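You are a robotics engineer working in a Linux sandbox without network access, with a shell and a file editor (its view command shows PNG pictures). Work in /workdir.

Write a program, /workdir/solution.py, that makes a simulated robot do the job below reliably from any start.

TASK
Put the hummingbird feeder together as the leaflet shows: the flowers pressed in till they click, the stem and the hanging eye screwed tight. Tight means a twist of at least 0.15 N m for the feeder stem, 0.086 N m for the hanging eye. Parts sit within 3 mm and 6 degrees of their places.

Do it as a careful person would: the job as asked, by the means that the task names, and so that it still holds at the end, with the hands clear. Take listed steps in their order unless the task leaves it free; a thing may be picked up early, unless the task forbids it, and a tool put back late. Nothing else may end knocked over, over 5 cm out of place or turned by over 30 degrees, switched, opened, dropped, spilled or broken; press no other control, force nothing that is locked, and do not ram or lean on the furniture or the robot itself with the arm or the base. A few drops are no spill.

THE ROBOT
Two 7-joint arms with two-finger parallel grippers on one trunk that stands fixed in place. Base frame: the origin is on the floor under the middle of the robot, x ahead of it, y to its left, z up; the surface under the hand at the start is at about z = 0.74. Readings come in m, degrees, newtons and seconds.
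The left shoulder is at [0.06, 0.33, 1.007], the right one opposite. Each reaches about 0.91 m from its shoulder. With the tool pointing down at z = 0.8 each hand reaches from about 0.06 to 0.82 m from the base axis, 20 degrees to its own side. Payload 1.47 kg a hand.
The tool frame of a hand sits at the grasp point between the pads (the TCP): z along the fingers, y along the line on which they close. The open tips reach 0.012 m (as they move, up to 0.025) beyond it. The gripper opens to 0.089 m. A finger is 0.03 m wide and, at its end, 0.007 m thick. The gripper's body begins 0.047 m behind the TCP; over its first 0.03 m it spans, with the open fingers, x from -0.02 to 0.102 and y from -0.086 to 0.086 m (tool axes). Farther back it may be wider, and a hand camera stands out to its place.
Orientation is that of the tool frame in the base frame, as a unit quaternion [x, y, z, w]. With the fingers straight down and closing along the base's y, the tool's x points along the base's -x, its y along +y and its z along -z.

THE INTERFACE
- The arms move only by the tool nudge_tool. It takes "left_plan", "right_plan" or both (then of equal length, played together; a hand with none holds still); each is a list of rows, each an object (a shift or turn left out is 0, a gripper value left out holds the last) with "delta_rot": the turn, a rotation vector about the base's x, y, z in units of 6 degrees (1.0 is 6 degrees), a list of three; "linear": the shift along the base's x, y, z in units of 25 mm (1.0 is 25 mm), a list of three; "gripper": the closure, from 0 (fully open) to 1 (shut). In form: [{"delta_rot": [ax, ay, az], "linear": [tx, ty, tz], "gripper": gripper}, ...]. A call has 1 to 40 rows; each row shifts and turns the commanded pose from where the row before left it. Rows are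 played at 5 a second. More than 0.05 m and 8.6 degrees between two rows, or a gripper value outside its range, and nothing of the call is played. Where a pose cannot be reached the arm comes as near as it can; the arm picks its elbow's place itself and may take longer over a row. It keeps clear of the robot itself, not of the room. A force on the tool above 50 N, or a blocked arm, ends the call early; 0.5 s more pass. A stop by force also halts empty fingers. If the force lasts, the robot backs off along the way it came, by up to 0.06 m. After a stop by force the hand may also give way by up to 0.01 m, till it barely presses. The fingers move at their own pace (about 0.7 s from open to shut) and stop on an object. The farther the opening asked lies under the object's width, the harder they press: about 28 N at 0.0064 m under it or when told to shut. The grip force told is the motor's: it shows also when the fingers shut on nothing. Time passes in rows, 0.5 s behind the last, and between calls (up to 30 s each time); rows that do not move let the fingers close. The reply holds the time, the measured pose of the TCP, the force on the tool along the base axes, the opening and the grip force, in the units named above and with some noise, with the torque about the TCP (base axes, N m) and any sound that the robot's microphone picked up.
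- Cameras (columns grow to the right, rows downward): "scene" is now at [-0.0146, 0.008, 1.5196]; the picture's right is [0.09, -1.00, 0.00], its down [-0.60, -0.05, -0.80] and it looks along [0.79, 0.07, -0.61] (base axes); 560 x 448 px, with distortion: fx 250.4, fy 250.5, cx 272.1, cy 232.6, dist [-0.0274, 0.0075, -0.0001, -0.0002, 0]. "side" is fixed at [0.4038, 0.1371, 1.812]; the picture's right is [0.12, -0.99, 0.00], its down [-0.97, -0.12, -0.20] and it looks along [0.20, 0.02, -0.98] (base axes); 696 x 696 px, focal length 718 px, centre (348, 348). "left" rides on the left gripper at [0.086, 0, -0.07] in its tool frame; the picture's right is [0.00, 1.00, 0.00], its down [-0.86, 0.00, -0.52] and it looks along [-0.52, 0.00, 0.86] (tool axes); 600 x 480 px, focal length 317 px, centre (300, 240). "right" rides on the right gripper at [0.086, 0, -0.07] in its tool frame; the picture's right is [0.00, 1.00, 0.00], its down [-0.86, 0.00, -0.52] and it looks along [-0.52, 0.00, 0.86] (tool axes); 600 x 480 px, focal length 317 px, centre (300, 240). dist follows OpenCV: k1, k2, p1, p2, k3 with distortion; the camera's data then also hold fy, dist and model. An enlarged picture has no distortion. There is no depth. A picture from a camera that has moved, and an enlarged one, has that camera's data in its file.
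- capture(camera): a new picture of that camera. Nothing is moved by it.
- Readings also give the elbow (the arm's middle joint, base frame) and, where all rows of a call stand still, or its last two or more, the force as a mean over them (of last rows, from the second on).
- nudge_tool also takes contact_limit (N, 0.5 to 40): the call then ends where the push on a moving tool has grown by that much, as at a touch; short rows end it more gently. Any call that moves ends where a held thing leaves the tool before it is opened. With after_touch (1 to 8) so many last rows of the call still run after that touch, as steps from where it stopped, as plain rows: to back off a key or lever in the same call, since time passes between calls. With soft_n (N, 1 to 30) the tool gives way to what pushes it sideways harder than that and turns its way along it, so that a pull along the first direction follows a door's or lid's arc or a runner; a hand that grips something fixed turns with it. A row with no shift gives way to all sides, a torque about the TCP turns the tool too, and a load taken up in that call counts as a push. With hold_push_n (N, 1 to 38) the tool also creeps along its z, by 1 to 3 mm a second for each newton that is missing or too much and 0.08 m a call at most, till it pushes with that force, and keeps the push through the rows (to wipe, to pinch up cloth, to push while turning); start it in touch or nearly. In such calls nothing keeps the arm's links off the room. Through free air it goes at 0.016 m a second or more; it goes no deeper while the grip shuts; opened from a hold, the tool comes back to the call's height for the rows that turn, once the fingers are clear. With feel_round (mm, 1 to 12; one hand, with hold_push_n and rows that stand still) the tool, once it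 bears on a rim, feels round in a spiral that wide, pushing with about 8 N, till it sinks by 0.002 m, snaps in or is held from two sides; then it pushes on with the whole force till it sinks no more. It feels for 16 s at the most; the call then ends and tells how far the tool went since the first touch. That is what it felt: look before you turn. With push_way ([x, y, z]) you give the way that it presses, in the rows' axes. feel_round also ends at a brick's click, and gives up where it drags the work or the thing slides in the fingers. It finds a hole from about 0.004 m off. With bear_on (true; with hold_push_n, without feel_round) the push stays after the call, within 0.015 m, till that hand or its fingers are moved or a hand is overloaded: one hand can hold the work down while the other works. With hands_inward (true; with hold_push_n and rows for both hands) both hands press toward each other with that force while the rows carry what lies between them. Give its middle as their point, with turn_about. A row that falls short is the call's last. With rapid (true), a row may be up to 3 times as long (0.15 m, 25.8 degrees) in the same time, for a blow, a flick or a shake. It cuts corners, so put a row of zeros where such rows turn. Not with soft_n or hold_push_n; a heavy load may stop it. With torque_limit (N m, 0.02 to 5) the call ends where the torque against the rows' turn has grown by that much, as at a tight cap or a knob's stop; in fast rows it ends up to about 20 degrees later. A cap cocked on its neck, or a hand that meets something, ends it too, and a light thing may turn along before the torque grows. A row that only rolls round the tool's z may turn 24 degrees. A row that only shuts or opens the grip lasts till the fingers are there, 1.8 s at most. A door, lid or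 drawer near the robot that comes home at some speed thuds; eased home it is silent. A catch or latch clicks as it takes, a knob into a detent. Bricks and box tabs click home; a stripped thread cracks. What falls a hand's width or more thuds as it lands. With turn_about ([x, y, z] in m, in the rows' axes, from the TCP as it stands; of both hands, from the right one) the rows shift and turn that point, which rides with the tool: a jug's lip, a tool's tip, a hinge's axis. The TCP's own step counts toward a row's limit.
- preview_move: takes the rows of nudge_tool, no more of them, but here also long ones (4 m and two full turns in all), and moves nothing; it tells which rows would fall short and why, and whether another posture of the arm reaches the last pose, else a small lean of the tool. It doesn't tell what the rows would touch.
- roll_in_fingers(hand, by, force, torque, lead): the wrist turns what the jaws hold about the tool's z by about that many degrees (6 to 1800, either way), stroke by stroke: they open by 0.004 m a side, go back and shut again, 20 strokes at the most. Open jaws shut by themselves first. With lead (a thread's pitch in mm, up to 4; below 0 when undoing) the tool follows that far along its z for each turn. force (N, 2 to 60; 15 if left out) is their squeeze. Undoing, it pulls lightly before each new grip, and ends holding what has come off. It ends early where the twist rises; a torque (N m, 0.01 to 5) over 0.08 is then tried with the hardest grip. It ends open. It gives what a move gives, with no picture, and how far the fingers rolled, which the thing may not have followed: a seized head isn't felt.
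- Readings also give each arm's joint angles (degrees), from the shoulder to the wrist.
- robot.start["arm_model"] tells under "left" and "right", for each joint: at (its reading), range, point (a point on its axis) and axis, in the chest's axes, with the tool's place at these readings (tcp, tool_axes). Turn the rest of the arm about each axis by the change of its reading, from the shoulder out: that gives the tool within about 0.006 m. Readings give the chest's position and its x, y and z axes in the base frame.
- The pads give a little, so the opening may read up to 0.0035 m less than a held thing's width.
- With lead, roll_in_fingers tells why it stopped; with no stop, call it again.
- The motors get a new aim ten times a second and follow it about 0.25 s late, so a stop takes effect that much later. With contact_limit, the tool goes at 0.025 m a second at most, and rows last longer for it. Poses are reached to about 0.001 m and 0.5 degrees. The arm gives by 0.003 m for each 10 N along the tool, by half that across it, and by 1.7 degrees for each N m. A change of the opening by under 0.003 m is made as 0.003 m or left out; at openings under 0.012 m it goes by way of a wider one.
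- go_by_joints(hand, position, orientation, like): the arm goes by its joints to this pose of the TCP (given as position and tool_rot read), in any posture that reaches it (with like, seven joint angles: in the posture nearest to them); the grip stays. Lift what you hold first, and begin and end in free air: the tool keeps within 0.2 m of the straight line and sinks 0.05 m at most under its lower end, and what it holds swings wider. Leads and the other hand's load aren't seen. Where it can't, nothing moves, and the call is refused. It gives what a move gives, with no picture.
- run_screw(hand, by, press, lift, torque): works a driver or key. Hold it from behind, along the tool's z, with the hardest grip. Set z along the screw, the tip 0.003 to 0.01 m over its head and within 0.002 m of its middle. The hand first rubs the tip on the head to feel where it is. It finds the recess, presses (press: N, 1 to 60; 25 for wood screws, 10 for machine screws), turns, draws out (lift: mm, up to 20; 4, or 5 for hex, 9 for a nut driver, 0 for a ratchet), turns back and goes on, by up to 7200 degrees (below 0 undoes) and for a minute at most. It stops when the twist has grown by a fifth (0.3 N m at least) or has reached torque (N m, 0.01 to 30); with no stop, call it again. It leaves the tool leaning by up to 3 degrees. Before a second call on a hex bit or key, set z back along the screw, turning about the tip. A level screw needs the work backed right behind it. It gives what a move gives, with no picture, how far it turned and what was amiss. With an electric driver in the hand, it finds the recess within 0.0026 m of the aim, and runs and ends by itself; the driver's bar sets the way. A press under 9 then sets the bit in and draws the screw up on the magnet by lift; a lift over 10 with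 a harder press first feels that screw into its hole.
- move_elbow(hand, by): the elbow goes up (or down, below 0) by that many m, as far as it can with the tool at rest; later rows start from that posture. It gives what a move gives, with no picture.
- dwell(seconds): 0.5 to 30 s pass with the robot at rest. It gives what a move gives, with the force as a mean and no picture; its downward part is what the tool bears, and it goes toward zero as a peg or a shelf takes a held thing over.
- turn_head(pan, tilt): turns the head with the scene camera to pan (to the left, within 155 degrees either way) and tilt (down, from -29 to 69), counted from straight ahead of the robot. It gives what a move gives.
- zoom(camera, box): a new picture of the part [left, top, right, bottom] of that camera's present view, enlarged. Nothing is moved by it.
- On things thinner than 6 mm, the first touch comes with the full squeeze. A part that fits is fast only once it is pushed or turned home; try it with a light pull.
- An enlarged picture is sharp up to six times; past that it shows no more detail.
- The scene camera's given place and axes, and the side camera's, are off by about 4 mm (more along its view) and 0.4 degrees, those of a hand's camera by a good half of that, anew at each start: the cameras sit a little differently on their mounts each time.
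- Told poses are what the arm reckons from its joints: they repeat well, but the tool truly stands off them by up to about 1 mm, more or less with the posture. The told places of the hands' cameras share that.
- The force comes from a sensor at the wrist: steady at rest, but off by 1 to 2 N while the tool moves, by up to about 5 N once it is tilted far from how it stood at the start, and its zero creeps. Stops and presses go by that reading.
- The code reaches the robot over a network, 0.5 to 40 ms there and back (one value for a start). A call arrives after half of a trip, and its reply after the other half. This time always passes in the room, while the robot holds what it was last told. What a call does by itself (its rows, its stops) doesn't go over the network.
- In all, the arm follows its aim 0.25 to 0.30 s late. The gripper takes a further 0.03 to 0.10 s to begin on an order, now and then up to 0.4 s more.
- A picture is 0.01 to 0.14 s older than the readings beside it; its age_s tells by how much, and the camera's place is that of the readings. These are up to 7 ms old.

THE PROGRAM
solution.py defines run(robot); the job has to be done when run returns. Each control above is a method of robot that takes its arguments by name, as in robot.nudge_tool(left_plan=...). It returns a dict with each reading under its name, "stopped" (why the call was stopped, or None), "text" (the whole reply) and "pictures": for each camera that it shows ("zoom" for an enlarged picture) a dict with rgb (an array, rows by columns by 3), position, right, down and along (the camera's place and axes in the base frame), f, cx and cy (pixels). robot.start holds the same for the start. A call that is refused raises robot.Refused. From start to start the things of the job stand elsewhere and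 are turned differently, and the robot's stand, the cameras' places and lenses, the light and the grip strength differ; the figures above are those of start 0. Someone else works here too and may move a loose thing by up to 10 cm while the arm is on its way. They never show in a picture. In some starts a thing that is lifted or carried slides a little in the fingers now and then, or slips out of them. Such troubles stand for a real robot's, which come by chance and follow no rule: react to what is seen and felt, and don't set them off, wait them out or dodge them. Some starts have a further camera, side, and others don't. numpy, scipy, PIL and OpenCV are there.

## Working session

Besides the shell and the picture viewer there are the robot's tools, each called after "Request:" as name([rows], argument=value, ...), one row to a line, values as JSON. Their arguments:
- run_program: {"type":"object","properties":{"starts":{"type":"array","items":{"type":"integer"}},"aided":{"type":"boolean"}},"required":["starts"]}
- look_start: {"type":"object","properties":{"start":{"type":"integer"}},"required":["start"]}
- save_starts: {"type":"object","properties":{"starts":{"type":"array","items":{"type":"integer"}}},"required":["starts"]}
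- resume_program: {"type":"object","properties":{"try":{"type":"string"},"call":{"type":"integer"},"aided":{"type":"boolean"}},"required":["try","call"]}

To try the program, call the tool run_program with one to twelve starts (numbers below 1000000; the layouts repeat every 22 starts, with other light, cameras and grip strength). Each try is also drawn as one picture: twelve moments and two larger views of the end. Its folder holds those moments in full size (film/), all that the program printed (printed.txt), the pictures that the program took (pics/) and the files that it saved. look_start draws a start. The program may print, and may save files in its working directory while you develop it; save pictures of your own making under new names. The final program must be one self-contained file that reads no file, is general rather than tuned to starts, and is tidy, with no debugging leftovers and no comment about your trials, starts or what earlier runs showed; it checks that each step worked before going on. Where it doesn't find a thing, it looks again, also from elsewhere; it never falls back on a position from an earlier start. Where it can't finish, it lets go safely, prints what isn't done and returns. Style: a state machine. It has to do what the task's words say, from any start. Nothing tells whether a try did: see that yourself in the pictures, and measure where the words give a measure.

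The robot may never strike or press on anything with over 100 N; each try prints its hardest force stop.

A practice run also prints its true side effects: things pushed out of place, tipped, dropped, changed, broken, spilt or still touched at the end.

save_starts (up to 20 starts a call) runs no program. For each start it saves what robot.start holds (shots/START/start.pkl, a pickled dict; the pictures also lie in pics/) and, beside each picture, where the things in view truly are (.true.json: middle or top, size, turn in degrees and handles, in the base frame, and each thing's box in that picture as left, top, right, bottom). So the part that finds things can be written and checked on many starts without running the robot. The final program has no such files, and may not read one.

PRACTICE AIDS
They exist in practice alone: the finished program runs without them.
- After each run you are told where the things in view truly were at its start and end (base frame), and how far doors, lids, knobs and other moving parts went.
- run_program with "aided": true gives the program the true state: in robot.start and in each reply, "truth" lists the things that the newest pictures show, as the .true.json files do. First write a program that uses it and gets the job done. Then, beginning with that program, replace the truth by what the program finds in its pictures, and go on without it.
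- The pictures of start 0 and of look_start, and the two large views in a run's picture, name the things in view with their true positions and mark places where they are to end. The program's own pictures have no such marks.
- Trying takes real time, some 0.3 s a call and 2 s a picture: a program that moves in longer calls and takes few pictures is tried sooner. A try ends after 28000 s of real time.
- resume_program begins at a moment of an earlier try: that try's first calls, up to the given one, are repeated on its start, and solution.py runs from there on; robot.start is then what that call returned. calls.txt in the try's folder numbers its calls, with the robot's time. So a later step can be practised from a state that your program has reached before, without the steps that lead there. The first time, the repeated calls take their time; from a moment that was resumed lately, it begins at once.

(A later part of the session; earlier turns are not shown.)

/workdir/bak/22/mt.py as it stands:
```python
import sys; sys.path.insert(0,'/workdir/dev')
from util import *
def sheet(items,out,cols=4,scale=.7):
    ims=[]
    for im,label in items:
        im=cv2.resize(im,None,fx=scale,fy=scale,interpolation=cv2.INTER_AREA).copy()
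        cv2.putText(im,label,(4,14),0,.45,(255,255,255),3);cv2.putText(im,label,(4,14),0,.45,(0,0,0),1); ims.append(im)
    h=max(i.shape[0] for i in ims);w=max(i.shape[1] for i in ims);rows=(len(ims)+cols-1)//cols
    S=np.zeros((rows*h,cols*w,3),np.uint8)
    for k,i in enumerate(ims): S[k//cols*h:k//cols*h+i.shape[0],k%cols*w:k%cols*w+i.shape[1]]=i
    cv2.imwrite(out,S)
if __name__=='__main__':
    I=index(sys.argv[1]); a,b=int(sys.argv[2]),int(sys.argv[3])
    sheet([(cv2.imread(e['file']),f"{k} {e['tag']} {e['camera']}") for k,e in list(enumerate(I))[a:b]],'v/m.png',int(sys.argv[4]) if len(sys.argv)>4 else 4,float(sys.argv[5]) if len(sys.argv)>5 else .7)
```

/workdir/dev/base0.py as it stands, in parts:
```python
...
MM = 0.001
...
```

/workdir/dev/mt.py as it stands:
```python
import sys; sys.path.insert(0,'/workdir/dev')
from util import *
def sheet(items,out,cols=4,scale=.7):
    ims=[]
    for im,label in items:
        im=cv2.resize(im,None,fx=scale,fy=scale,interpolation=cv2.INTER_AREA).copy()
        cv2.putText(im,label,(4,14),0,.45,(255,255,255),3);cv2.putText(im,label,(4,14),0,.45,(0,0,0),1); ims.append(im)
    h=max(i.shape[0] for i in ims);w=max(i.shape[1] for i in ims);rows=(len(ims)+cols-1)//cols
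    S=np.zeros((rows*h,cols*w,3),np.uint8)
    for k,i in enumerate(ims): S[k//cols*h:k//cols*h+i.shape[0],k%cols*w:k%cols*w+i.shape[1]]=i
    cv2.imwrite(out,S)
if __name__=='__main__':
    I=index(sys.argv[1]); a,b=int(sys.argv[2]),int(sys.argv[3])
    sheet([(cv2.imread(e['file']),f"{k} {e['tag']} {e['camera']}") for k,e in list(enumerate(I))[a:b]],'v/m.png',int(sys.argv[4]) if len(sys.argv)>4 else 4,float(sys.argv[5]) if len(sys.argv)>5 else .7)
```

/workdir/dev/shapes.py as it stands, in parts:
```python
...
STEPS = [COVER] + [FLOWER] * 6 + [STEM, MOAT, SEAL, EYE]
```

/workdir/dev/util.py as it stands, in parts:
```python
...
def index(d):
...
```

View /workdir/runs/023_start0/film.png

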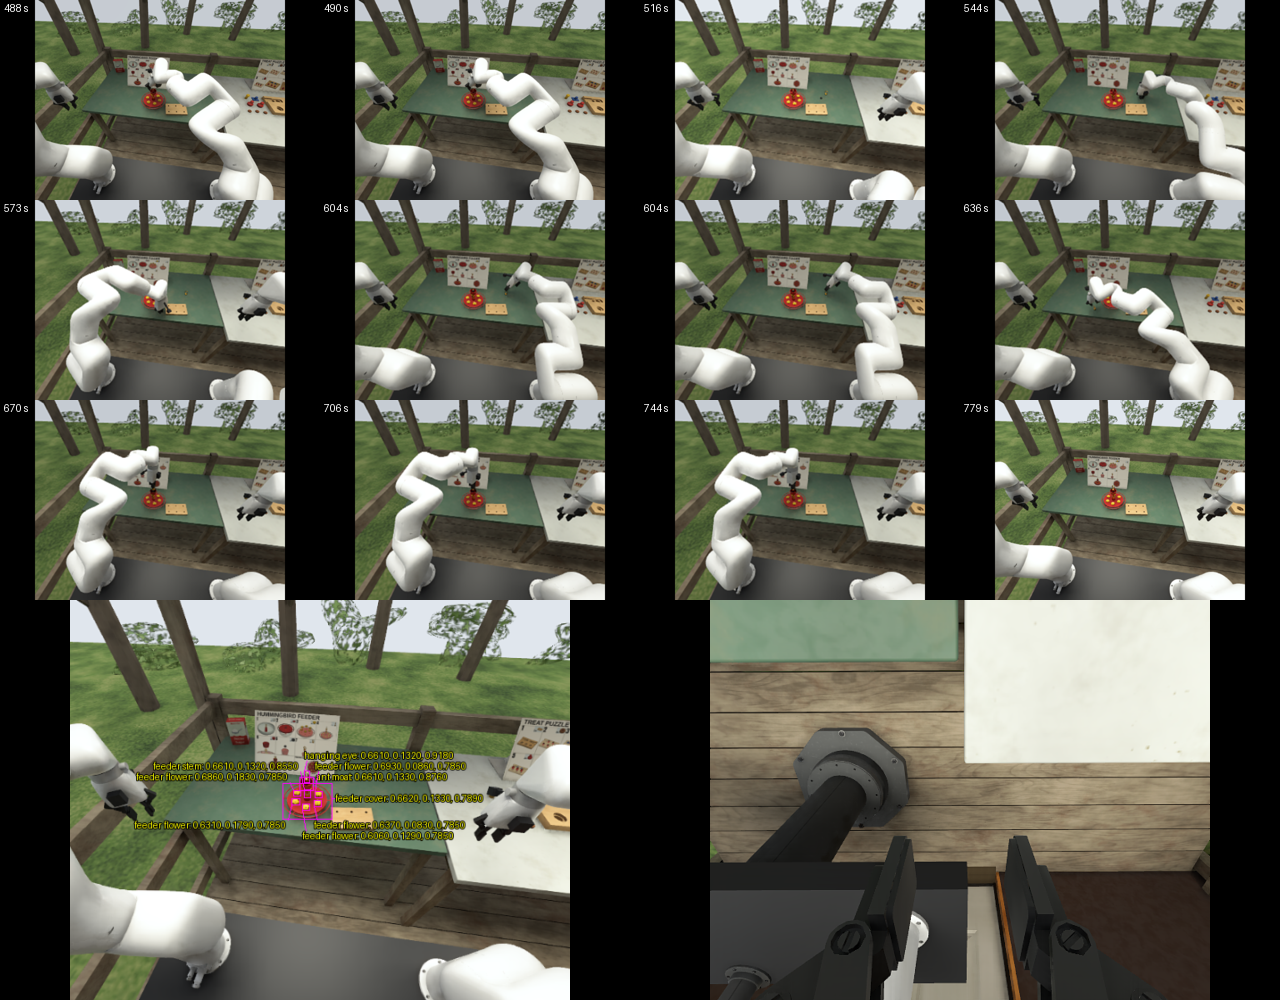

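```bash
cd /workdir; cat > dev/t15.py <<'E'
from dv import *
I=index('data/s22'); seen=set()
for t in I[1]['truth']+I[2]['truth']:
    if t['name'] not in seen: seen.add(t['name']); print({k:v for k,v in t.items() if k not in('box','boxes')})
for k in set(STEPS): print(k.name,np.ptp(k.shape.corners,axis=0)/MM)
E
python dev/t15.py; for r in 020_start0 020_start6 019_start0 019_start1; do echo $r; grep -E "move|bias|check" runs/$r/printed.txt | awk '/move/{n=$2" "$3" "$4} /bias/{print n,$0} /check/{print "    ",$0}' | cut -c1-90 | head -26; done
```

```text
{'name': 'feeder basin', 'centre': [0.663, 0.133, 0.778], 'size': [0.17, 0.17, 0.077], 'yaw': -88.0, 'tilt': 0, 'foot_top_z': [0.74, 0.817]}
{'name': 'feeder cover', 'centre': [0.654, 0.436, 0.755], 'size': [0.219, 0.219, 0.03], 'yaw': -80.0, 'tilt': 0, 'foot_top_z': [0.74, 0.77]}
{'name': 'ant moat', 'centre': [0.813, -0.096, 0.753], 'size': [0.056, 0.056, 0.026], 'yaw': -86.0, 'tilt': 0, 'foot_top_z': [0.74, 0.766]}
{'name': 'moat seal', 'centre': [0.705, -0.142, 0.744], 'size': [0.02, 0.02, 0.008], 'yaw': -108.0, 'tilt': 0, 'foot_top_z': [0.74, 0.748]}
{'name': 'feeder flower', 'centre': [0.565, -0.013, 0.757], 'size': [0.03, 0.03, 0.022], 'yaw': -83.0, 'tilt': 0, 'foot_top_z': [0.746, 0.768]}
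{'name': 'feeder stem', 'centre': [0.804, 0.016, 0.791], 'size': [0.026, 0.026, 0.102], 'yaw': -55.0, 'tilt': 0, 'foot_top_z': [0.74, 0.842]}
{'name': 'hanging eye', 'centre': [0.814, -0.166, 0.764], 'size': [0.036, 0.022, 0.049], 'yaw': -123.0, 'tilt': 0, 'foot_top_z': [0.74, 0.789]}
cover [215.7 215.7  29.8]
ant moat [56.2 56.2 25.5]
flower [30.98 31.7  21.9 ]
hanging eye [33.7  22.2  46.85]
seal [20. 20.  7.]
stem [ 26.  26. 102.]
020_start0
cover left <[0.6556      bias [-1.01 0.06 1.18]
          check [0.0074 0.3523 1.0826] 0.938
flower left <[0.5664      bias [-1.92 0.03 2.12]
          check [0.54 0.06 0.57] 0.778
flower left <[0.5744      bias [-1.15 0.00 1.23]
          check [0.40 0.14 0.63] 0.769
flower left <[0.6314      bias [-1.07 0.01 1.16]
          check [-0.13 0.45 0.33] 0.722
flower left <[0.5823      bias [-1.06 0.00 1.15]
          check [0.26 -0.11 0.01] 0.734
flower left <[0.6388      bias [-0.9631 -0.0007 1.0618]
          check [-2.42 1.80 1.51] 0.729
flower left <[0.6450      bias [-1.11 -0.03 1.18]
          check [1.50 -0.52 -1.09] 0.736
stem left <[0.8016      bias [0.011 0.015 -0.015]
stem left <[0.7452      bias [-0.39 0.01 0.41]
          check [-0.16 -0.26 1.13] 0.616
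ant moat right      bias [0.65 0.00 -0.61]
          check [-0.23 0.26 -0.79] 0.527
seal right <[0.7545      bias [-2.38 -0.01 2.49]
seal left <[0.5462      bias [-1.52 0.06 1.70]
          check [-1.46 -0.07 2.41] 0.119
020_start6
cover left <[0.7383      bias [0.049 0.026 -0.074]
          check [-0.01 -0.34 -0.39] 0.938
flower left <[0.5870      bias [-0.016 -0.008 -0.012]
          check [-0.16 -0.17 -0.02] 0.772
flower left <[0.5776      bias [-0.094 -0.033 0.079]
          check [0.40 0.05 0.25] 0.769
flower left <[0.6499      bias [-0.044 -0.006 0.009]
          check [0.08 -0.13 -0.04] 0.763
flower left <[0.5697      bias [-0.16 -0.01 0.15]
          check [0.33 -0.14 0.20] 0.783
flower left <[0.6407      bias [-0.14 0.01 0.10]
          check [0.80 0.82 -0.27] 0.757
flower left <[0.6292      bias [-0.20 0.00 0.17]
          check [-2.66 -0.53 -2.09] 0.787
stem left <[0.8080      bias [0.29 -0.02 -0.30]
stem left <[0.7427      bias [0.46 -0.03 -0.48]
          check [0.13 -0.60 -0.85] 0.631
ant moat right      bias [0.14 0.00 -0.15]
          check [0.46 -0.11 -0.98] 0.702
019_start0
cover left <[0.6543      bias [-1.41 0.30 1.76]
          check [-0.07 0.29 1.29] 0.938
flower left <[0.5653      bias [-1.41 0.02 1.49]
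          check [0.68 0.12 0.27] 0.760
flower left <[0.5732      bias [-1.46 0.01 1.58]
          check [0.4097 0.4053 1.0447] 0.791
flower left <[0.6299      bias [-1.47 0.05 1.62]
          check [-0.15 0.42 0.42] 0.769
flower left <[0.5810      bias [-1.58 0.01 1.69]
          check [0.11 0.07 -0.53] 0.723
flower left <[0.6380      bias [-0.6122 -0.0086 0.8233]
          check [-1.49 -0.11 0.64] 0.740
flower left <[0.6464      bias [-1.32 -0.03 1.35]
          check [-0.25 1.30 0.17] 0.757
019_start1
cover left <[0.6342      bias [-0.10 0.19 0.25]
          check [-0.0227 0.3263 0.7217] 0.906
flower left <[0.6038      bias [-0.32 -0.02 0.32]
          check [0.35 0.01 0.36] 0.775
flower left <[0.6066      bias [-0.15 -0.01 0.15]
          check [-0.04 0.20 -0.36] 0.734
flower left <[0.6676      bias [-0.040 -0.032 0.020]
          check [0.3024 -0.0569 0.7401] 0.700
flower left <[0.6097      bias [-0.27 -0.06 0.24]
flower left <[0.6703      bias [-0.45 -0.06 0.42]
          check [0.19 0.00 -0.04] 0.743
flower left <[0.6711      bias [-0.27 -0.06 0.21]
          check [-0.73 -0.27 1.27] 0.750
```

```bash
cd /workdir; ls; ls dev runs; wc -l dev/*.py; cat dev/build.sh
```

```text
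bak
data
dev
mont.py
pics
runs
shots
show.py
solution.py
start0
t.py
v
dev:
_extra.py
aided.py
base.py
base0.py
build.sh
cal1.py
collect.py
dv.py
e1.py
e2.py
e3.py
e4.py
e5.py
e6.py
e7.py
fv.py
hooks.py
job.py
lg.py
log.py
motion.py
motion_old.py
mt.py
parts0.py
plan.py
pr.py
ps.py
resume.py
shapes.py
t1.py
t10.py
t11.py
t12.py
t13.py
t14.py
t15.py
t16.py
t2.py
t3.py
t4.py
t5.py
t6.py
t7.py
t8.py
t9.py
util.py
vision.py
world.py
x1.py

runs:
003_start1
004_start1
005_start1
006_start1
007_start1
008_start1
009_start1
010_start1
011_start5
012_start0
012_start1
012_start6
012_start8
013_start12
013_start16
013_start2
013_start3
013_start4
013_start5
013_start7
013_start9
014_start22
014_start23
014_start28
014_start30
014_start32
014_start33
014_start35
014_start36
014_start37
014_start39
014_start41
014_start43
015_start1
016_start0
016_start1
017_start0
017_start1
018_start0
018_start1
019_start0
019_start1
020_start0
020_start6
021_start0
022_start0
023_start0
     2 dev/_extra.py
   198 dev/aided.py
    71 dev/base.py
    58 dev/base0.py
    43 dev/cal1.py
    10 dev/collect.py
    87 dev/dv.py
    24 dev/e1.py
    23 dev/e2.py
    39 dev/e3.py
    22 dev/e4.py
    19 dev/e5.py
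    13 dev/e6.py
    25 dev/e7.py
     5 dev/fv.py
    88 dev/hooks.py
   544 dev/job.py
    13 dev/lg.py
    17 dev/log.py
   226 dev/motion.py
   179 dev/motion_old.py
    14 dev/mt.py
    54 dev/parts0.py
   191 dev/plan.py
     5 dev/pr.py
     9 dev/ps.py
     7 dev/resume.py
   177 dev/shapes.py
    15 dev/t1.py
    12 dev/t10.py
    26 dev/t11.py
    25 dev/t12.py
     6 dev/t13.py
    12 dev/t14.py
     5 dev/t15.py
    11 dev/t16.py
    16 dev/t2.py
     9 dev/t3.py
    24 dev/t4.py
    23 dev/t5.py
     9 dev/t6.py
     6 dev/t7.py
    28 dev/t8.py
    23 dev/t9.py
    60 dev/util.py
   164 dev/vision.py
   226 dev/world.py
    20 dev/x1.py
  2883 total
#!/bin/bash
# build.sh dev [extra.py] | final
cd /workdir/dev
if [ "$1" = final ]; then cat base0.py shapes.py vision.py world.py motion.py plan.py job.py | grep -v '#D$' > ../solution.py
else cat base0.py shapes.py vision.py world.py motion.py plan.py job.py hooks.py $2 > ../solution.py; fi
python -c "compile(open('/workdir/solution.py').read(),'s','exec')" && wc -l ../solution.py
```

```bash
cd /workdir; cat dev/base0.py dev/shapes.py
```

```text
"""Assembles the hummingbird feeder: cover, six flowers, stem, ant moat, seal and hanging eye.

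The head camera finds the parts, a hand camera measures each one against a model of its shape, and touch, sound and
twist tell when it is home. Lengths are in metres and angles in degrees, unless a name or docstring says mm.
"""
from dataclasses import dataclass, field, replace
from enum import Enum, auto
from functools import cached_property, lru_cache
from itertools import islice, product
from operator import itemgetter

import cv2
import numpy as np
from scipy.ndimage import gaussian_filter1d
from scipy.spatial.transform import Rotation

MM = 0.001
UP = np.array([0.0, 0.0, 1.0])
TABLE = 0.74
first, second = itemgetter(0), itemgetter(1)


class Setback(Exception):
    """A step did not work; the machine looks again and retries."""


def turn_z(degrees):
    c, s = np.cos(np.radians(degrees)), np.sin(np.radians(degrees))
    return np.array([[c, -s, 0], [s, c, 0], [0, 0, 1]])


def turn_y(degrees):
    c, s = np.cos(np.radians(degrees)), np.sin(np.radians(degrees))
    return np.array([[c, 0, s], [0, 1, 0], [-s, 0, c]])


def toward(degrees):
    return turn_z(degrees)[:, 0]


def bearing(vector):
    return float(np.degrees(np.arctan2(vector[1], vector[0])))


def wrap(degrees):
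    return (degrees + 180) % 360 - 180


def apart(a, b):
    return float(np.hypot(a[0] - b[0], a[1] - b[1]))


def unit(vectors):
    return vectors / np.maximum(np.linalg.norm(vectors, axis=-1, keepdims=True), 1e-12)


def circle(radius, count):
    return np.array([radius * toward(360 * k / count) for k in range(count)])


# ---------------------------------------------------------------- The parts

def lathe(profile, sides=36, petals=0.0):
    """Loops of a turned body from its (radius, height) outline in mm, listed from the bottom outward and up."""
    angle = np.arange(sides) * 2 * np.pi / sides
    radius, height = np.array(profile, float).T[:, :, None]
    radius = radius * (1 - np.reshape(petals, (-1, 1)) * (1 - np.abs(np.cos(2.5 * angle))))
    return np.stack([radius * np.cos(angle), radius * np.sin(angle), height + 0 * angle], axis=2)


def hoop(radius, wire, sides=36):
    angle = np.arange(21) * np.pi / 10
    return lathe(np.c_[radius + wire * np.cos(angle), wire * np.sin(angle)], sides)


def slab(sections):
    """Loops of a bar from its cross-sections (height, half length in x, y from, y to) in mm."""
    loops = [[(half, low, z), (half, high, z), (-half, high, z), (-half, low, z)] for z, half, low, high in sections]
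    loops = np.array(loops, float)
    ends = np.repeat(loops.mean(axis=1, keepdims=True), 4, axis=1)
    return np.concatenate([ends[:1], loops, ends[-1:]])


class Shape:
    """A surface of quads, with sample points along all edges that can show in a picture.

    spins are the turns about its axis under which its outline differs.
    """

    def __init__(self, tint, *bodies, spacing=1.5, spins=(0,)):
        self.tint, self.bodies, self.spins = tint, bodies, spins
        quads, normals, samples = [], [], []
        for loops in bodies:
            beside = np.roll(loops, -1, axis=1)
            normal = unit(np.cross(beside[1:] - loops[:-1], loops[1:] - beside[:-1]))
            quads.append(np.stack([loops[:-1], beside[:-1], beside[1:], loops[1:]], axis=2).reshape(-1, 4, 3))
            normals.append(normal.reshape(-1, 3))
            for edges in ((loops[1:-1], beside[1:-1], normal[:-1], normal[1:]),
                          (loops[:-1], loops[1:], normal, np.roll(normal, 1, axis=1))):
                start, end, one, other = (array.reshape(-1, 3) for array in edges)
                count = np.ceil(np.linalg.norm(end - start, axis=1) / spacing).astype(int)
                edge = np.repeat(np.arange(len(count)), count)
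                share = (np.arange(len(edge)) - (np.cumsum(count) - count)[edge] + 0.5) / count[edge]
                samples.append(np.c_[(start[edge] + (end - start)[edge] * share[:, None]) * MM,
                                     unit(end - start)[edge], one[edge], other[edge]])
        self.quads, self.normals = np.vstack(quads) * MM, np.vstack(normals)
        self.points, self.tangents, self.one, self.other = np.split(np.vstack(samples), 4, axis=1)
        self.sharp = np.sum(self.one * self.other, axis=1) < 0.8
        self.corners = np.unique(self.quads.reshape(-1, 3).round(5), axis=0)
        self.height = float(np.ptp(self.corners[:, 2]))
        self.middle = (self.corners.min(axis=0) + self.corners.max(axis=0)) / 2


@dataclass(eq=False)
class Part:
    """A shape somewhere in the room; at is the middle of its foot."""
    shape: Shape
    at: np.ndarray
    axes: np.ndarray = field(default_factory=lambda: np.eye(3))

    def place(self, points):
        return self.at + np.asarray(points) @ self.axes.T

    def moved(self, by):
        return replace(self, at=self.at + by)

    def spun(self, degrees):
        return replace(self, axes=self.axes @ turn_z(degrees))

    def turned(self, pivot, degrees):
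        """Turned about the pivot by a rotation vector in the room's axes."""
        turn = Rotation.from_rotvec(degrees, degrees=True).as_matrix()
        return replace(self, at=pivot + turn @ (self.at - pivot), axes=turn @ self.axes)

    def seen_from(self, frame):
        return Part(self.shape, (self.at - frame.at) @ frame.axes, frame.axes.T @ self.axes)

    def carried_by(self, frame):
        return Part(self.shape, frame.place(self.at), frame.axes @ self.axes)

    @property
    def corners(self):
        return self.place(self.shape.corners)

    @property
    def middle(self):
        return self.place(self.shape.middle)

    @property
    def yaw(self):
        return bearing(self.axes[:, 0])

    @property
    def tilt(self):
        return float(np.degrees(np.arccos(np.clip(self.axes[2, 2], -1, 1))))


HOLES = circle(56 * MM, 6)
COVER_TOP = 12 * MM
PITCH = 1.5 * MM
BOWL = Shape("clear", lathe([(0, 0), (85, 0), (85, 42), (80, 42), (50, 3.6), (0, 3.6)]), spacing=10)
CONE = Shape("red", lathe([(0, 3.4), (12.93, 3.4), (9, 41.8), (0, 41.8)]))
POST = Shape("gold", lathe([(4.05, 64), (4.05, 74.4), (3.05, 77.1), (0, 77.1)], 24), spacing=0.7)
HOLE = Shape("red", lathe([(6.2, 12), (5.18, 12), (5.18, 8.4), (6.2, 8.4)], 18), spacing=0.7)
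THREAD = [(2.97, 90.5), (2.97, 101), (2, 102), (0, 102)]
ROD = Shape("gold", lathe(THREAD, 24) - [0, 0, 0.9], spacing=0.7)


@dataclass(eq=False)
class Hold:
    """Where the fingers take a part that is tilted by from_tilt or more: its width there, the height above its foot,
    and how far the fingertips may reach past that while the part stands on end."""
    span: float
    height: float
    room: float
    from_tilt: float = 0.0


@dataclass(eq=False)
class Kind:
    """How a part is handled.

    Its foot meets the feeder at the height entry above the table, slides in to rest, and is home at seat. lean is the
    most the hand may lean when fitting it, and twist (N m) what a screwed part is tightened to. tilts are those at
    which it may be let go on the table, the best first, and topple is the most it may tilt when it falls.
    """
    name: str
    shape: Shape
    holds: list
    entry: float
    rest: float
    seat: float
    tilts: tuple
    topple: float
    lean: float = 0.0
    twist: float = 0.0

    def hold_for(self, part):
        return [hold for hold in self.holds if part.tilt >= hold.from_tilt][-1]


COVER = Kind(
    "cover",
    Shape("red", lathe([(0, 0), (89, 0), (89, 10.4), (83, 12), (15.3, 12), (15.3, 29.8), (4.35, 29.8), (4.35, 12),
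                        (0, 12)], 60),
          hoop(105.6, 2.25, 60) + [0, 0, 9.7], *(HOLE.bodies[0] + at / MM for at in HOLES), spacing=4),
    [Hold(0.031, 0.022, 0.007)], entry=0.069, rest=0.034, seat=0.034, tilts=(0,), topple=45, lean=36)
FLOWER = Kind(
    "flower",
    Shape("gold", lathe([(0, 0), (3, 0), (4.6, 4), (4.6, 12), (13.8, 12.5), (16.3, 19.7), (14.6, 21.9), (2, 18.3),
                         (2, 18.29), (0, 18.29)], 60, [0, 0, 0, 0, 0.09, 0.18, 0.17, 0, 0, 0]), spins=range(0, 72, 12)),
    [Hold(0.031, 0.0185, 0.004), Hold(0.0092, 0.006, 0.005, from_tilt=120)],
    entry=0.046, rest=0.038, seat=0.034, tilts=(49, 70, 90), topple=180, lean=36)
STEM = Kind(
    "stem",
    Shape("gold", lathe([(0, 0), (13, 0), (13, 16.8), (6.8, 20.7), (6.8, 53), (12, 56.5), (12, 58.7), (2.74, 58.7),
                         (2.74, 90), *THREAD])),
    [Hold(0.024, 0.0575, 0.0135)], entry=0.077, rest=0.068, seat=0.064, tilts=(0, 90), topple=90, twist=0.23)
MOAT = Kind(
    "ant moat",
    Shape("red", lathe([(0, 0), (24, 0), (28.1, 25.5), (25, 25.5), (21.5, 2.5), (8, 2.5), (8, 22.5), (3.5, 22.5),
                        (3.5, 2), (0, 2)]), spacing=3),
    [Hold(0.056, 0.023, 0.010), Hold(0.054, 0.016, 0.006, from_tilt=140)],
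    entry=0.166, rest=0.123, seat=0.123, tilts=(0, 55, 99), topple=180, lean=44)
SEAL = Kind(
    "seal",
    Shape("rubber", lathe([(3.65, 0), (10, 0), (10, 7), (4.4, 7), (3.65, 6.3), (3.65, 0)])),
    [Hold(0.020, 0.0055, 0.0037)], entry=0.166, rest=0.146, seat=0.146, tilts=(0, 90), topple=90)
EYE = Kind(
    "hanging eye",
    Shape("gold", lathe([(0, 0), (11.1, 0), (11.1, 12.8), (4, 18), (0, 18)]),
          hoop(14.05, 2.8) @ turn_y(90) @ turn_z(90) + [0, 0, 30], spins=range(0, 180, 15)),
    [Hold(0.034, 0.030, 0.009), Hold(0.0222, 0.009, 0.007, from_tilt=45)],
    entry=0.166, rest=0.157, seat=0.154, tilts=(0, 105), topple=115, twist=0.135)
STEPS = [COVER] + [FLOWER] * 6 + [STEM, MOAT, SEAL, EYE]
```

```bash
cd /workdir; cat dev/vision.py
```

```text
# ---------------------------------------------------------------- Seeing

TAPS = np.arange(-24, 25)
UPRIGHT = (5, 5, 0, 0, 0, 5)
SLIDE = (2, 2, 2, 1.5, 1.5, 1.5)
ANY_POSE = (4, 4, 4, 8, 8, 8)
SEATED = (0.5, 0.5, 2, 0, 0, 5)
SOUND_FIT, GOOD_FIT, SURE_FIT = 0.3, 0.45, 0.53


class Picture:
    def __init__(self, data, offset=0.0):
        self.rgb = data["rgb"]
        self.eye = np.array(data["position"]) + offset
        self.axes = np.array([data["right"], data["down"], data["along"]]).T
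        self.focal, self.centre = data["f"], np.array([data["cx"], data["cy"]]) - 0.5
        self.size = np.array(self.rgb.shape[1::-1])
        red, green, blue = cv2.split(cv2.GaussianBlur(self.rgb.astype(np.float32), (0, 0), 0.7))
        self.redness, self.yellowness = (red - green) / (red + green + 20), (green - blue) / (green + blue + 30)
        self.light = red + green + blue
        self.tints = {"red": 1.5 * self.redness, "gold": 2.5 * self.yellowness, "dark": -np.sqrt(self.light + 30) / 9}
        self.tints["rubber"] = self.tints["dark"] - np.maximum(self.tints["red"], 0)

    def project(self, points):
        local = (points - self.eye) @ self.axes
        return self.centre + self.focal * local[..., :2] / np.maximum(local[..., 2:], 0.01)

    def rays(self, pixels):
        return (np.asarray(pixels, float) - self.centre) / self.focal @ self.axes[:, :2].T + self.axes[:, 2]

    def on_level(self, pixels, height):
        ray = self.rays(pixels)
        return self.eye + ray * (height - self.eye[2]) / ray[..., 2:]

    def scale(self, point):
        return self.focal / ((point - self.eye) @ self.axes[:, 2])

    def box(self, points, margin):
        """The zoom box that holds the points with a margin around them."""
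        pixels = self.project(np.vstack([points + margin * way for way in (*np.eye(3), *-np.eye(3))]))
        low, high = np.clip([pixels.min(axis=0), pixels.max(axis=0)], 0, self.size)
        half = np.clip(np.max((high - low) / self.size) / 2, 1 / 12, 1 / 2) * self.size
        middle = np.clip((low + high) / 2, half, self.size - half)
        return [round(float(value)) for value in (*middle - half, *middle + half)]

    def sample(self, tint, pixels):
        return cv2.remap(self.tints[tint], pixels.astype(np.float32), None, cv2.INTER_LINEAR,
                         borderMode=cv2.BORDER_REPLICATE)

    def contrast(self, tint, centres, inner, outer):
        """How much stronger the tint is on a level circle of radius inner than on one of radius outer."""
        near, far = (self.sample(tint, self.project(centres[:, None] + circle(radius, 10))).mean(axis=1)
                     for radius in (inner, outer))
        return near - far

    def facing(self, part):
        quads = part.place(part.shape.quads) - self.eye
        normals = part.shape.normals @ part.axes.T
        front = np.sum(normals * quads[:, 0], axis=1) < 0
        return quads[front], normals[front]

    def silhouette(self, parts):
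        mask = np.zeros(self.light.shape, np.uint8)
        for part in parts:
            for quad in np.round(self.project(self.facing(part)[0] + self.eye) * 8).astype(np.int32):
                cv2.fillConvexPoly(mask, quad, 1, shift=3)
        return mask

    def hidden(self, points, parts):
        rays = (points - self.eye).astype(np.float32)
        slack = 1 - 1.2 * MM / np.linalg.norm(rays, axis=1, keepdims=True)
        hidden = np.zeros(len(points), bool)
        for part in parts:
            quads, normals = self.facing(part)
            walls = np.cross(quads, np.roll(quads, -1, axis=1)).astype(np.float32)
            inside = np.all([rays @ walls[:, k].T <= 0 for k in range(4)], axis=0)
            nearer = np.sum(normals * quads.mean(axis=1), axis=1) > slack * (rays @ normals.T)
            hidden |= np.any(inside & nearer, axis=1)
        return hidden

    def edges(self, part, others=()):
        """The part's visible edge points, their outward directions in the picture, and which are outlines."""
        shape, view = part.shape, (self.eye - part.at) @ part.axes - part.shape.points
        one, other = np.sum(shape.one * view, axis=1) > 0, np.sum(shape.other * view, axis=1) > 0
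        chosen = np.flatnonzero((one != other) | (one & other & shape.sharp))
        points = part.place(shape.points[chosen])
        pixels = self.project(points)
        along = unit(self.project(points + MM * shape.tangents[chosen] @ part.axes.T) - pixels)
        across = along[:, ::-1] * [1, -1]
        outward = self.project(points + MM * (shape.one + shape.other)[chosen] @ part.axes.T) - pixels
        across *= np.where(np.sum(across * outward, axis=1) < 0, -1, 1)[:, None]
        keep = np.all((pixels > 4) & (pixels < self.size - 5), axis=1)
        keep[keep] = ~self.hidden(points[keep], [part, *others])
        return points[keep], across[keep], (one != other)[chosen][keep]

    def evidence(self, tint, pixels, across, outline, step):
        """Edge strength at taps along each edge point's outward direction."""
        taps = pixels[:, None] + TAPS[:, None] * step * across[:, None]
        own, shade = (3 * gaussian_filter1d(self.sample(name, taps), 1.2, order=1) for name in (tint, "dark"))
        return np.where(outline[:, None], np.maximum(-own, 0) + 0.3 * np.abs(shade), np.abs(shade))


def best_shift(strength, across):
    """The taps at which the edge points lie after the one shift in the picture that most of them vote for."""
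    shifts = np.stack(np.meshgrid(TAPS[2:-2], TAPS[2:-2]), axis=-1).reshape(-1, 2)
    shifts = shifts[np.hypot(*shifts.T) < TAPS[-2]]
    taps = np.round(shifts @ across.T).astype(int) - TAPS[0]
    votes = (strength / (strength + 0.2))[np.arange(len(across)), taps].mean(axis=1)
    return across @ shifts[np.argmax(votes * (1 - 0.15 * np.sum(shifts ** 2, axis=1) / TAPS[-1] ** 2))]


def align(pictures, part, slack, others=(), search=8 * MM):
    """Fits the part's edges to the pictures. slack: doubt in x, y, z (mm) and about x, y, z (degrees).

    A part whose height or axis is known may also look a little nearer or farther than it is.
    Returns the fitted part and the share of its outline that was found in place.
    """
    slack = np.maximum([*slack, 2.0 * (min(slack[:3]) < 1)], 1e-4)
    ways = MM * np.array([*np.eye(3), unit(part.middle - pictures[0].eye)])
    total, support = np.zeros(7), 0.0
    for sweep, span in enumerate((search, search / 3, 0, 0)):
        pivot, tables = part.middle, []
        for picture in pictures:
            points, across, outline = picture.edges(part, others)
            if outline.sum() < 8:
                continue
            pixels = picture.project(points)
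            step = max(span * picture.scale(pivot) / TAPS[-1], 0.5, picture.focal / 1300)
            moves = [*ways[:3], *(np.radians(1) * np.cross(axis, points - pivot) for axis in np.eye(3)), ways[3]]
            slopes = np.array([np.sum((picture.project(points + move / 10) - pixels) * across, axis=1)
                               for move in moves]).T * 10 / step
            strength = picture.evidence(part.shape.tint, pixels, across, outline, step)
            guess = best_shift(strength, across) if sweep == 0 else np.zeros(len(points))
            tables.append((strength, slopes, guess, outline))
        if not tables:
            return part, 0.0
        strength, slopes, guess, outline = (np.concatenate(column) for column in zip(*tables))
        for width in (4, 4, 3, 3, 2, 2, 2, 2):
            pull = strength ** 2 * np.exp(-0.5 * ((TAPS - guess[:, None]) / width) ** 2) + 1e-12
            found = pull @ TAPS / pull.sum(axis=1)
            weight = pull.max(axis=1) / (pull.max(axis=1) + 0.1 ** 2)
            weighted = slopes.T * weight * min(1, 60 / len(weight)) / 2
            change = np.linalg.solve(weighted @ slopes + np.diag(slack ** -2), weighted @ found - total / slack ** 2)
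            guess = slopes @ change
        total += change
        part = part.turned(pivot, change[3:6]).moved(change[[0, 1, 2, 6]] @ ways)
        support = float(np.mean((weight > 0.3)[outline] & (np.abs(found - guess) < 1)[outline]))
    return part.moved(-total[6] * ways[3]), support


def align_best(pictures, guesses, slack, others=(), search=8 * MM):
    return max((align(pictures, guess, slack, others, search) for guess in guesses), key=second)


def spins_of(part):
    return [part.spun(spin) for spin in part.shape.spins]


def snug(part):
    """The doubt about a part that has not slid in the fingers; a tall one may sway a little."""
    sway = 10 * part.shape.height
    return 2, 2, 0, sway, sway, 5
```

```bash
cd /workdir; cat dev/world.py
```

```text
# ---------------------------------------------------------------- The table

CELL = 1.5 * MM
CORNER = np.array([0.38, -0.44, TABLE])
GRID = CORNER + CELL * np.stack([*np.mgrid[:520, :780], np.zeros((520, 780))], axis=2)
BLOCK_HEIGHT = 18 * MM


def cells(points):
    index = np.round((points[..., :2] - CORNER[:2]) / CELL).astype(int)
    return tuple(np.clip(index, 0, np.array(GRID.shape[:2]) - 1).T)


def disc(radius):
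    return cv2.getStructuringElement(cv2.MORPH_ELLIPSE, (2 * round(radius / CELL) + 1,) * 2)


def grown(mask, by):
    return (cv2.dilate if by > 0 else cv2.erode)(mask.astype(np.uint8), disc(abs(by))) > 0


def blobs(mask):
    """The mask's connected patches as arrays of (column, row), the largest first."""
    _, labels = cv2.connectedComponents(mask.astype(np.uint8))
    sizes = np.bincount(labels.ravel())
    order = [k for k in np.argsort(-sizes)[:40] if k and sizes[k] > 30]
    return [np.argwhere(labels == k)[:, ::-1].astype(np.int32) for k in order]


def largest_hull(mask, thread):
    """The convex hull of the mask's largest broad patch, without offshoots as thin as thread."""
    hull = np.zeros(mask.shape, np.uint8)
    for blob in blobs(grown(grown(mask, -thread / 2), thread / 2))[:1]:
        if len(blob) > (0.04 / CELL) ** 2:
            cv2.fillConvexPoly(hull, cv2.convexHull(blob), 1)
    return hull


class Overhead(Picture):
    """Pictures from one point, joined into one that looks straight down, with a pixel for each cell of the table.

    unexplained holds, for each tint, the pixels that no part accounts for yet.
    """

    def __init__(self, pictures):
        eye, rgb = pictures[0].eye, np.zeros(GRID.shape, np.uint8)
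        for picture in pictures:
            pixels = picture.project(GRID).astype(np.float32)
            inside = np.all((pixels >= 1) & (pixels <= picture.size - 2), axis=2)
            rgb[inside] = cv2.remap(picture.rgb, pixels, None, cv2.INTER_LINEAR)[inside]
        row, column = (eye - CORNER)[:2] / CELL + 0.5
        super().__init__({"rgb": rgb, "position": eye, "right": (0, 1, 0), "down": (1, 0, 0), "along": -UP,
                          "f": (eye[2] - TABLE) / CELL, "cx": column, "cy": row})
        self.green = (self.redness < -0.04) & (np.abs(self.yellowness - 0.07) < 0.08) & (self.light > 170)
        if not self.green.any():
            raise Setback("the table is not in view")
        red, yellow = (channel - np.median(channel[self.green]) + usual
                       for channel, usual in ((self.redness, -0.125), (self.yellowness, 0.06)))
        light = self.light / np.median(self.light[self.green])
        warm = (red > -0.04) & (red < 0.25) & (yellow > 0.085)
        gold = warm & (yellow > 0.23)
        self.white = (np.abs(red) < 0.05) & (np.abs(yellow) < 0.05) & (light > 1.3)
        self.wood = largest_hull(warm & ~gold & (red > 0) & (light > 0.7), 3 * MM)
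        self.unexplained = {"red": (red > 0.25) & (yellow < 0.2),
                            "gold": gold | (warm & grown(gold, 9 * MM) & ~grown(self.wood, 6 * MM)),
                            "rubber": (light < 0.62) & (light > 0) & (np.abs(red) < 0.18) & (yellow < 0.1)}

    def explain(self, parts, doubt=4.5 * MM):
        for tint, mask in self.unexplained.items():
            mask &= ~grown(self.silhouette([part for part in parts if part.shape.tint == tint]), doubt)

    def overlap(self, one, other):
        return other is not None and apart(self.project(one), self.project(other)) * CELL < 0.03

    def ground(self):
        """The heights of the table, the flowers' block and the leaflet, and the part of the table that is in use."""
        top = self.project(GRID + UP * BLOCK_HEIGHT).astype(np.float32)
        block = self.wood & cv2.remap(self.wood, top, None, cv2.INTER_NEAREST)
        table = largest_hull(self.green, 24 * MM)
        leaflet = largest_hull(self.white & (table > 0), 12 * MM)
        slope = np.minimum(0.04 + 4 * CELL * np.cumsum(leaflet, axis=0), 0.3)
        heights = TABLE + BLOCK_HEIGHT * block + leaflet * slope
        return heights.astype(np.float32), (table > leaflet) & (GRID[..., 0] < 1.05)

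    def match(self, part, reach):
        """Slides the part's silhouette over its tint nearby. Gives how alike they are, and the part moved there."""
        inside = self.silhouette([part])
        left, top, width, height = cv2.boundingRect(inside)
        if width * height < 30:
            return 0.0, part
        inside, reach = np.pad(inside[top:top + height, left:left + width], 5), round(reach / CELL)
        rim = grown(inside, 6 * MM) & ~grown(inside, 1.5 * MM)
        window = np.pad(self.unexplained[part.shape.tint], reach + 5)[top:, left:]
        window = window[:height + 2 * reach + 10, :width + 2 * reach + 10].astype(np.float32)
        pattern = (inside / inside.sum() - rim / rim.sum()).astype(np.float32)
        _, likeness, _, shift = cv2.minMaxLoc(cv2.matchTemplate(window, pattern, cv2.TM_CCORR))
        return likeness, part.moved(self.on_level(self.project(part.middle) + shift - reach, part.middle[2]) - part.middle)

    def find(self, shape, height, region):
        """The part of this shape that stands upright with its foot at this height within the region, or None."""
        model, matches = Part(shape, UP * height), []
        for blob in blobs(self.unexplained[shape.tint]):
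            guess = model.moved(self.on_level(blob.mean(axis=0), model.middle[2]) - model.middle)
            reach = CELL * (np.ptp(blob, axis=0).max() / 2 + 6)
            matches += [self.match(part, reach) for part in (spins_of(guess) if shape is EYE.shape else [guess])]
        likeness, part = max((entry for entry in matches if region[cells(entry[1].at)]), key=first, default=(0, None))
        if likeness < 0.55:
            return None
        self.explain([part])
        part.likeness = likeness  #D
        return part


class Relief:
    """The height of whatever stands on each cell of the table."""

    def __init__(self, ground, parts):
        quads = np.vstack([np.zeros((0, 4, 3))] + [part.place(part.shape.quads) for part in parts])
        tops, layer = quads[:, :, 2].max(axis=1), np.zeros_like(ground)
        corners = np.round((quads[:, :, 1::-1] - CORNER[1::-1]) / CELL * 8).astype(np.int32)
        for k in np.argsort(tops):
            cv2.fillConvexPoly(layer, corners[k], float(tops[k]), shift=3)
        self.heights, self.widened = np.maximum(ground, layer), {}

    def around(self, margin):
        if margin not in self.widened:
            self.widened[margin] = cv2.dilate(self.heights, disc(margin))
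        return self.widened[margin]

    def clearance(self, points, margin):
        return float(np.min(points[:, 2] - self.around(margin)[cells(points)]))

    def meets(self, picture, pixel, above):
        """Where the sight line through the pixel first comes down to that height above whatever stands there."""
        points = np.array([picture.on_level(pixel, TABLE + above + k * MM) for k in range(180, -1, -2)])
        return points[np.argmax(points[:, 2] <= self.heights[cells(points)] + above + MM)]


class Feeder:
    """The basin and the parts fitted to it, in a frame that turns with the cover."""

    def __init__(self, at):
        self.frame = Part(BOWL, at)
        self.fitted = []
        self.measured = False

    @property
    def at(self):
        return self.frame.at

    @property
    def parts(self):
        return [replace(self.frame, shape=shape) for shape in (BOWL, CONE, POST)] + [
            part.carried_by(self.frame) for part in self.fitted]

    def part(self, kind):
        return next(part for part in self.parts if part.shape is kind.shape)

    def move_to(self, point):
        self.frame = replace(self.frame, at=np.r_[point[:2], TABLE])

    def filled(self):
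        return np.array([any(apart(part.at, hole) < 10 * MM for part in self.fitted) for hole in HOLES])

    def seats(self, kind):
        places = HOLES[~self.filled()] if kind is FLOWER else np.zeros((1, 3))
        return [Part(kind.shape, place + UP * kind.seat).carried_by(self.frame) for place in places]

    def target(self, kind, seat):
        """What a part of this kind is aimed at."""
        if kind is FLOWER:
            return replace(seat, shape=HOLE)
        if kind in (COVER, STEM):
            return replace(self.frame, shape=POST)
        return replace(self.part(STEM), shape=STEM.shape if kind is MOAT else ROD)

    def measure_cover(self, picture, fingers):
        cover = Part(COVER.shape, self.at + UP * COVER.seat, self.frame.axes)
        others = [fingers] + [part for part in self.parts[3:] if part.shape is not COVER.shape]
        cover, support = align([picture], cover, (8, 8, 0, 0, 0, 0), others, 18 * MM)
        if support < SOUND_FIT:
            raise Setback("the cover is not to be seen on the basin")

        def likeness(turn):
            holes = cover.spun(turn).place(HOLES + UP * COVER_TOP)
            seen = np.where(self.filled(), picture.contrast("gold", holes + UP * 8 * MM, 10 * MM, 21 * MM),
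                            -picture.contrast("red", holes, 2.5 * MM, 7.5 * MM))
            return seen.sum() - abs(turn) / 200

        cover, _ = align([picture], cover.spun(max(range(-180, 180), key=likeness)), (2, 2, 0, 0, 0, 1), others, 3 * MM)
        self.frame = Part(BOWL, cover.at - UP * COVER.seat, cover.axes)


def orientations(kind):
    """Ways a part may lie, spread evenly."""
    for tilt in np.arange(0, kind.topple + 1, 22.5):
        for azimuth in np.linspace(0, 360, max(1, round(16 * np.sin(np.radians(tilt)))), endpoint=False):
            for spin in kind.shape.spins[::3] if kind is EYE else [0]:
                yield turn_z(azimuth) @ turn_y(tilt) @ turn_z(spin)


def crossing(eyes, points):
    """The place nearest to the lines from the eyes through the points."""
    across = [np.eye(3) - np.outer(ray, ray) for ray in unit(np.array(points) - eyes)]
    return np.linalg.solve(sum(across), sum(matrix @ eye for matrix, eye in zip(across, eyes)))


def any_pose(pictures, kind, spot, known):
    """Finds a part near the spot, however it lies, in pictures from two places. Gives the part and its support."""
    shape, views, guesses = kind.shape, [Overhead([picture]) for picture in pictures], []
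    for view in views:
        view.explain(known, 3 * MM)
    for axes in orientations(kind):
        part = Part(shape, spot - axes @ shape.middle, axes)
        for reach in (45 * MM, 9 * MM):
            likeness, moved = zip(*(view.match(part, reach) for view in views))
            part = part.moved(crossing([view.eye for view in views], [one.middle for one in moved]) - part.middle)
        if abs(part.middle[2] - spot[2]) < 0.06:
            guesses.append((np.mean(likeness), part))
    fits = []
    for _, guess in sorted(guesses, key=first, reverse=True)[:10]:
        part, _ = align_best(pictures, spins_of(guess)[::2] if kind is FLOWER else [guess], ANY_POSE, known, 5 * MM)
        fits.append(align(pictures, part, ANY_POSE, known, 2 * MM))
    return max(fits, key=second, default=(None, 0.0))
```

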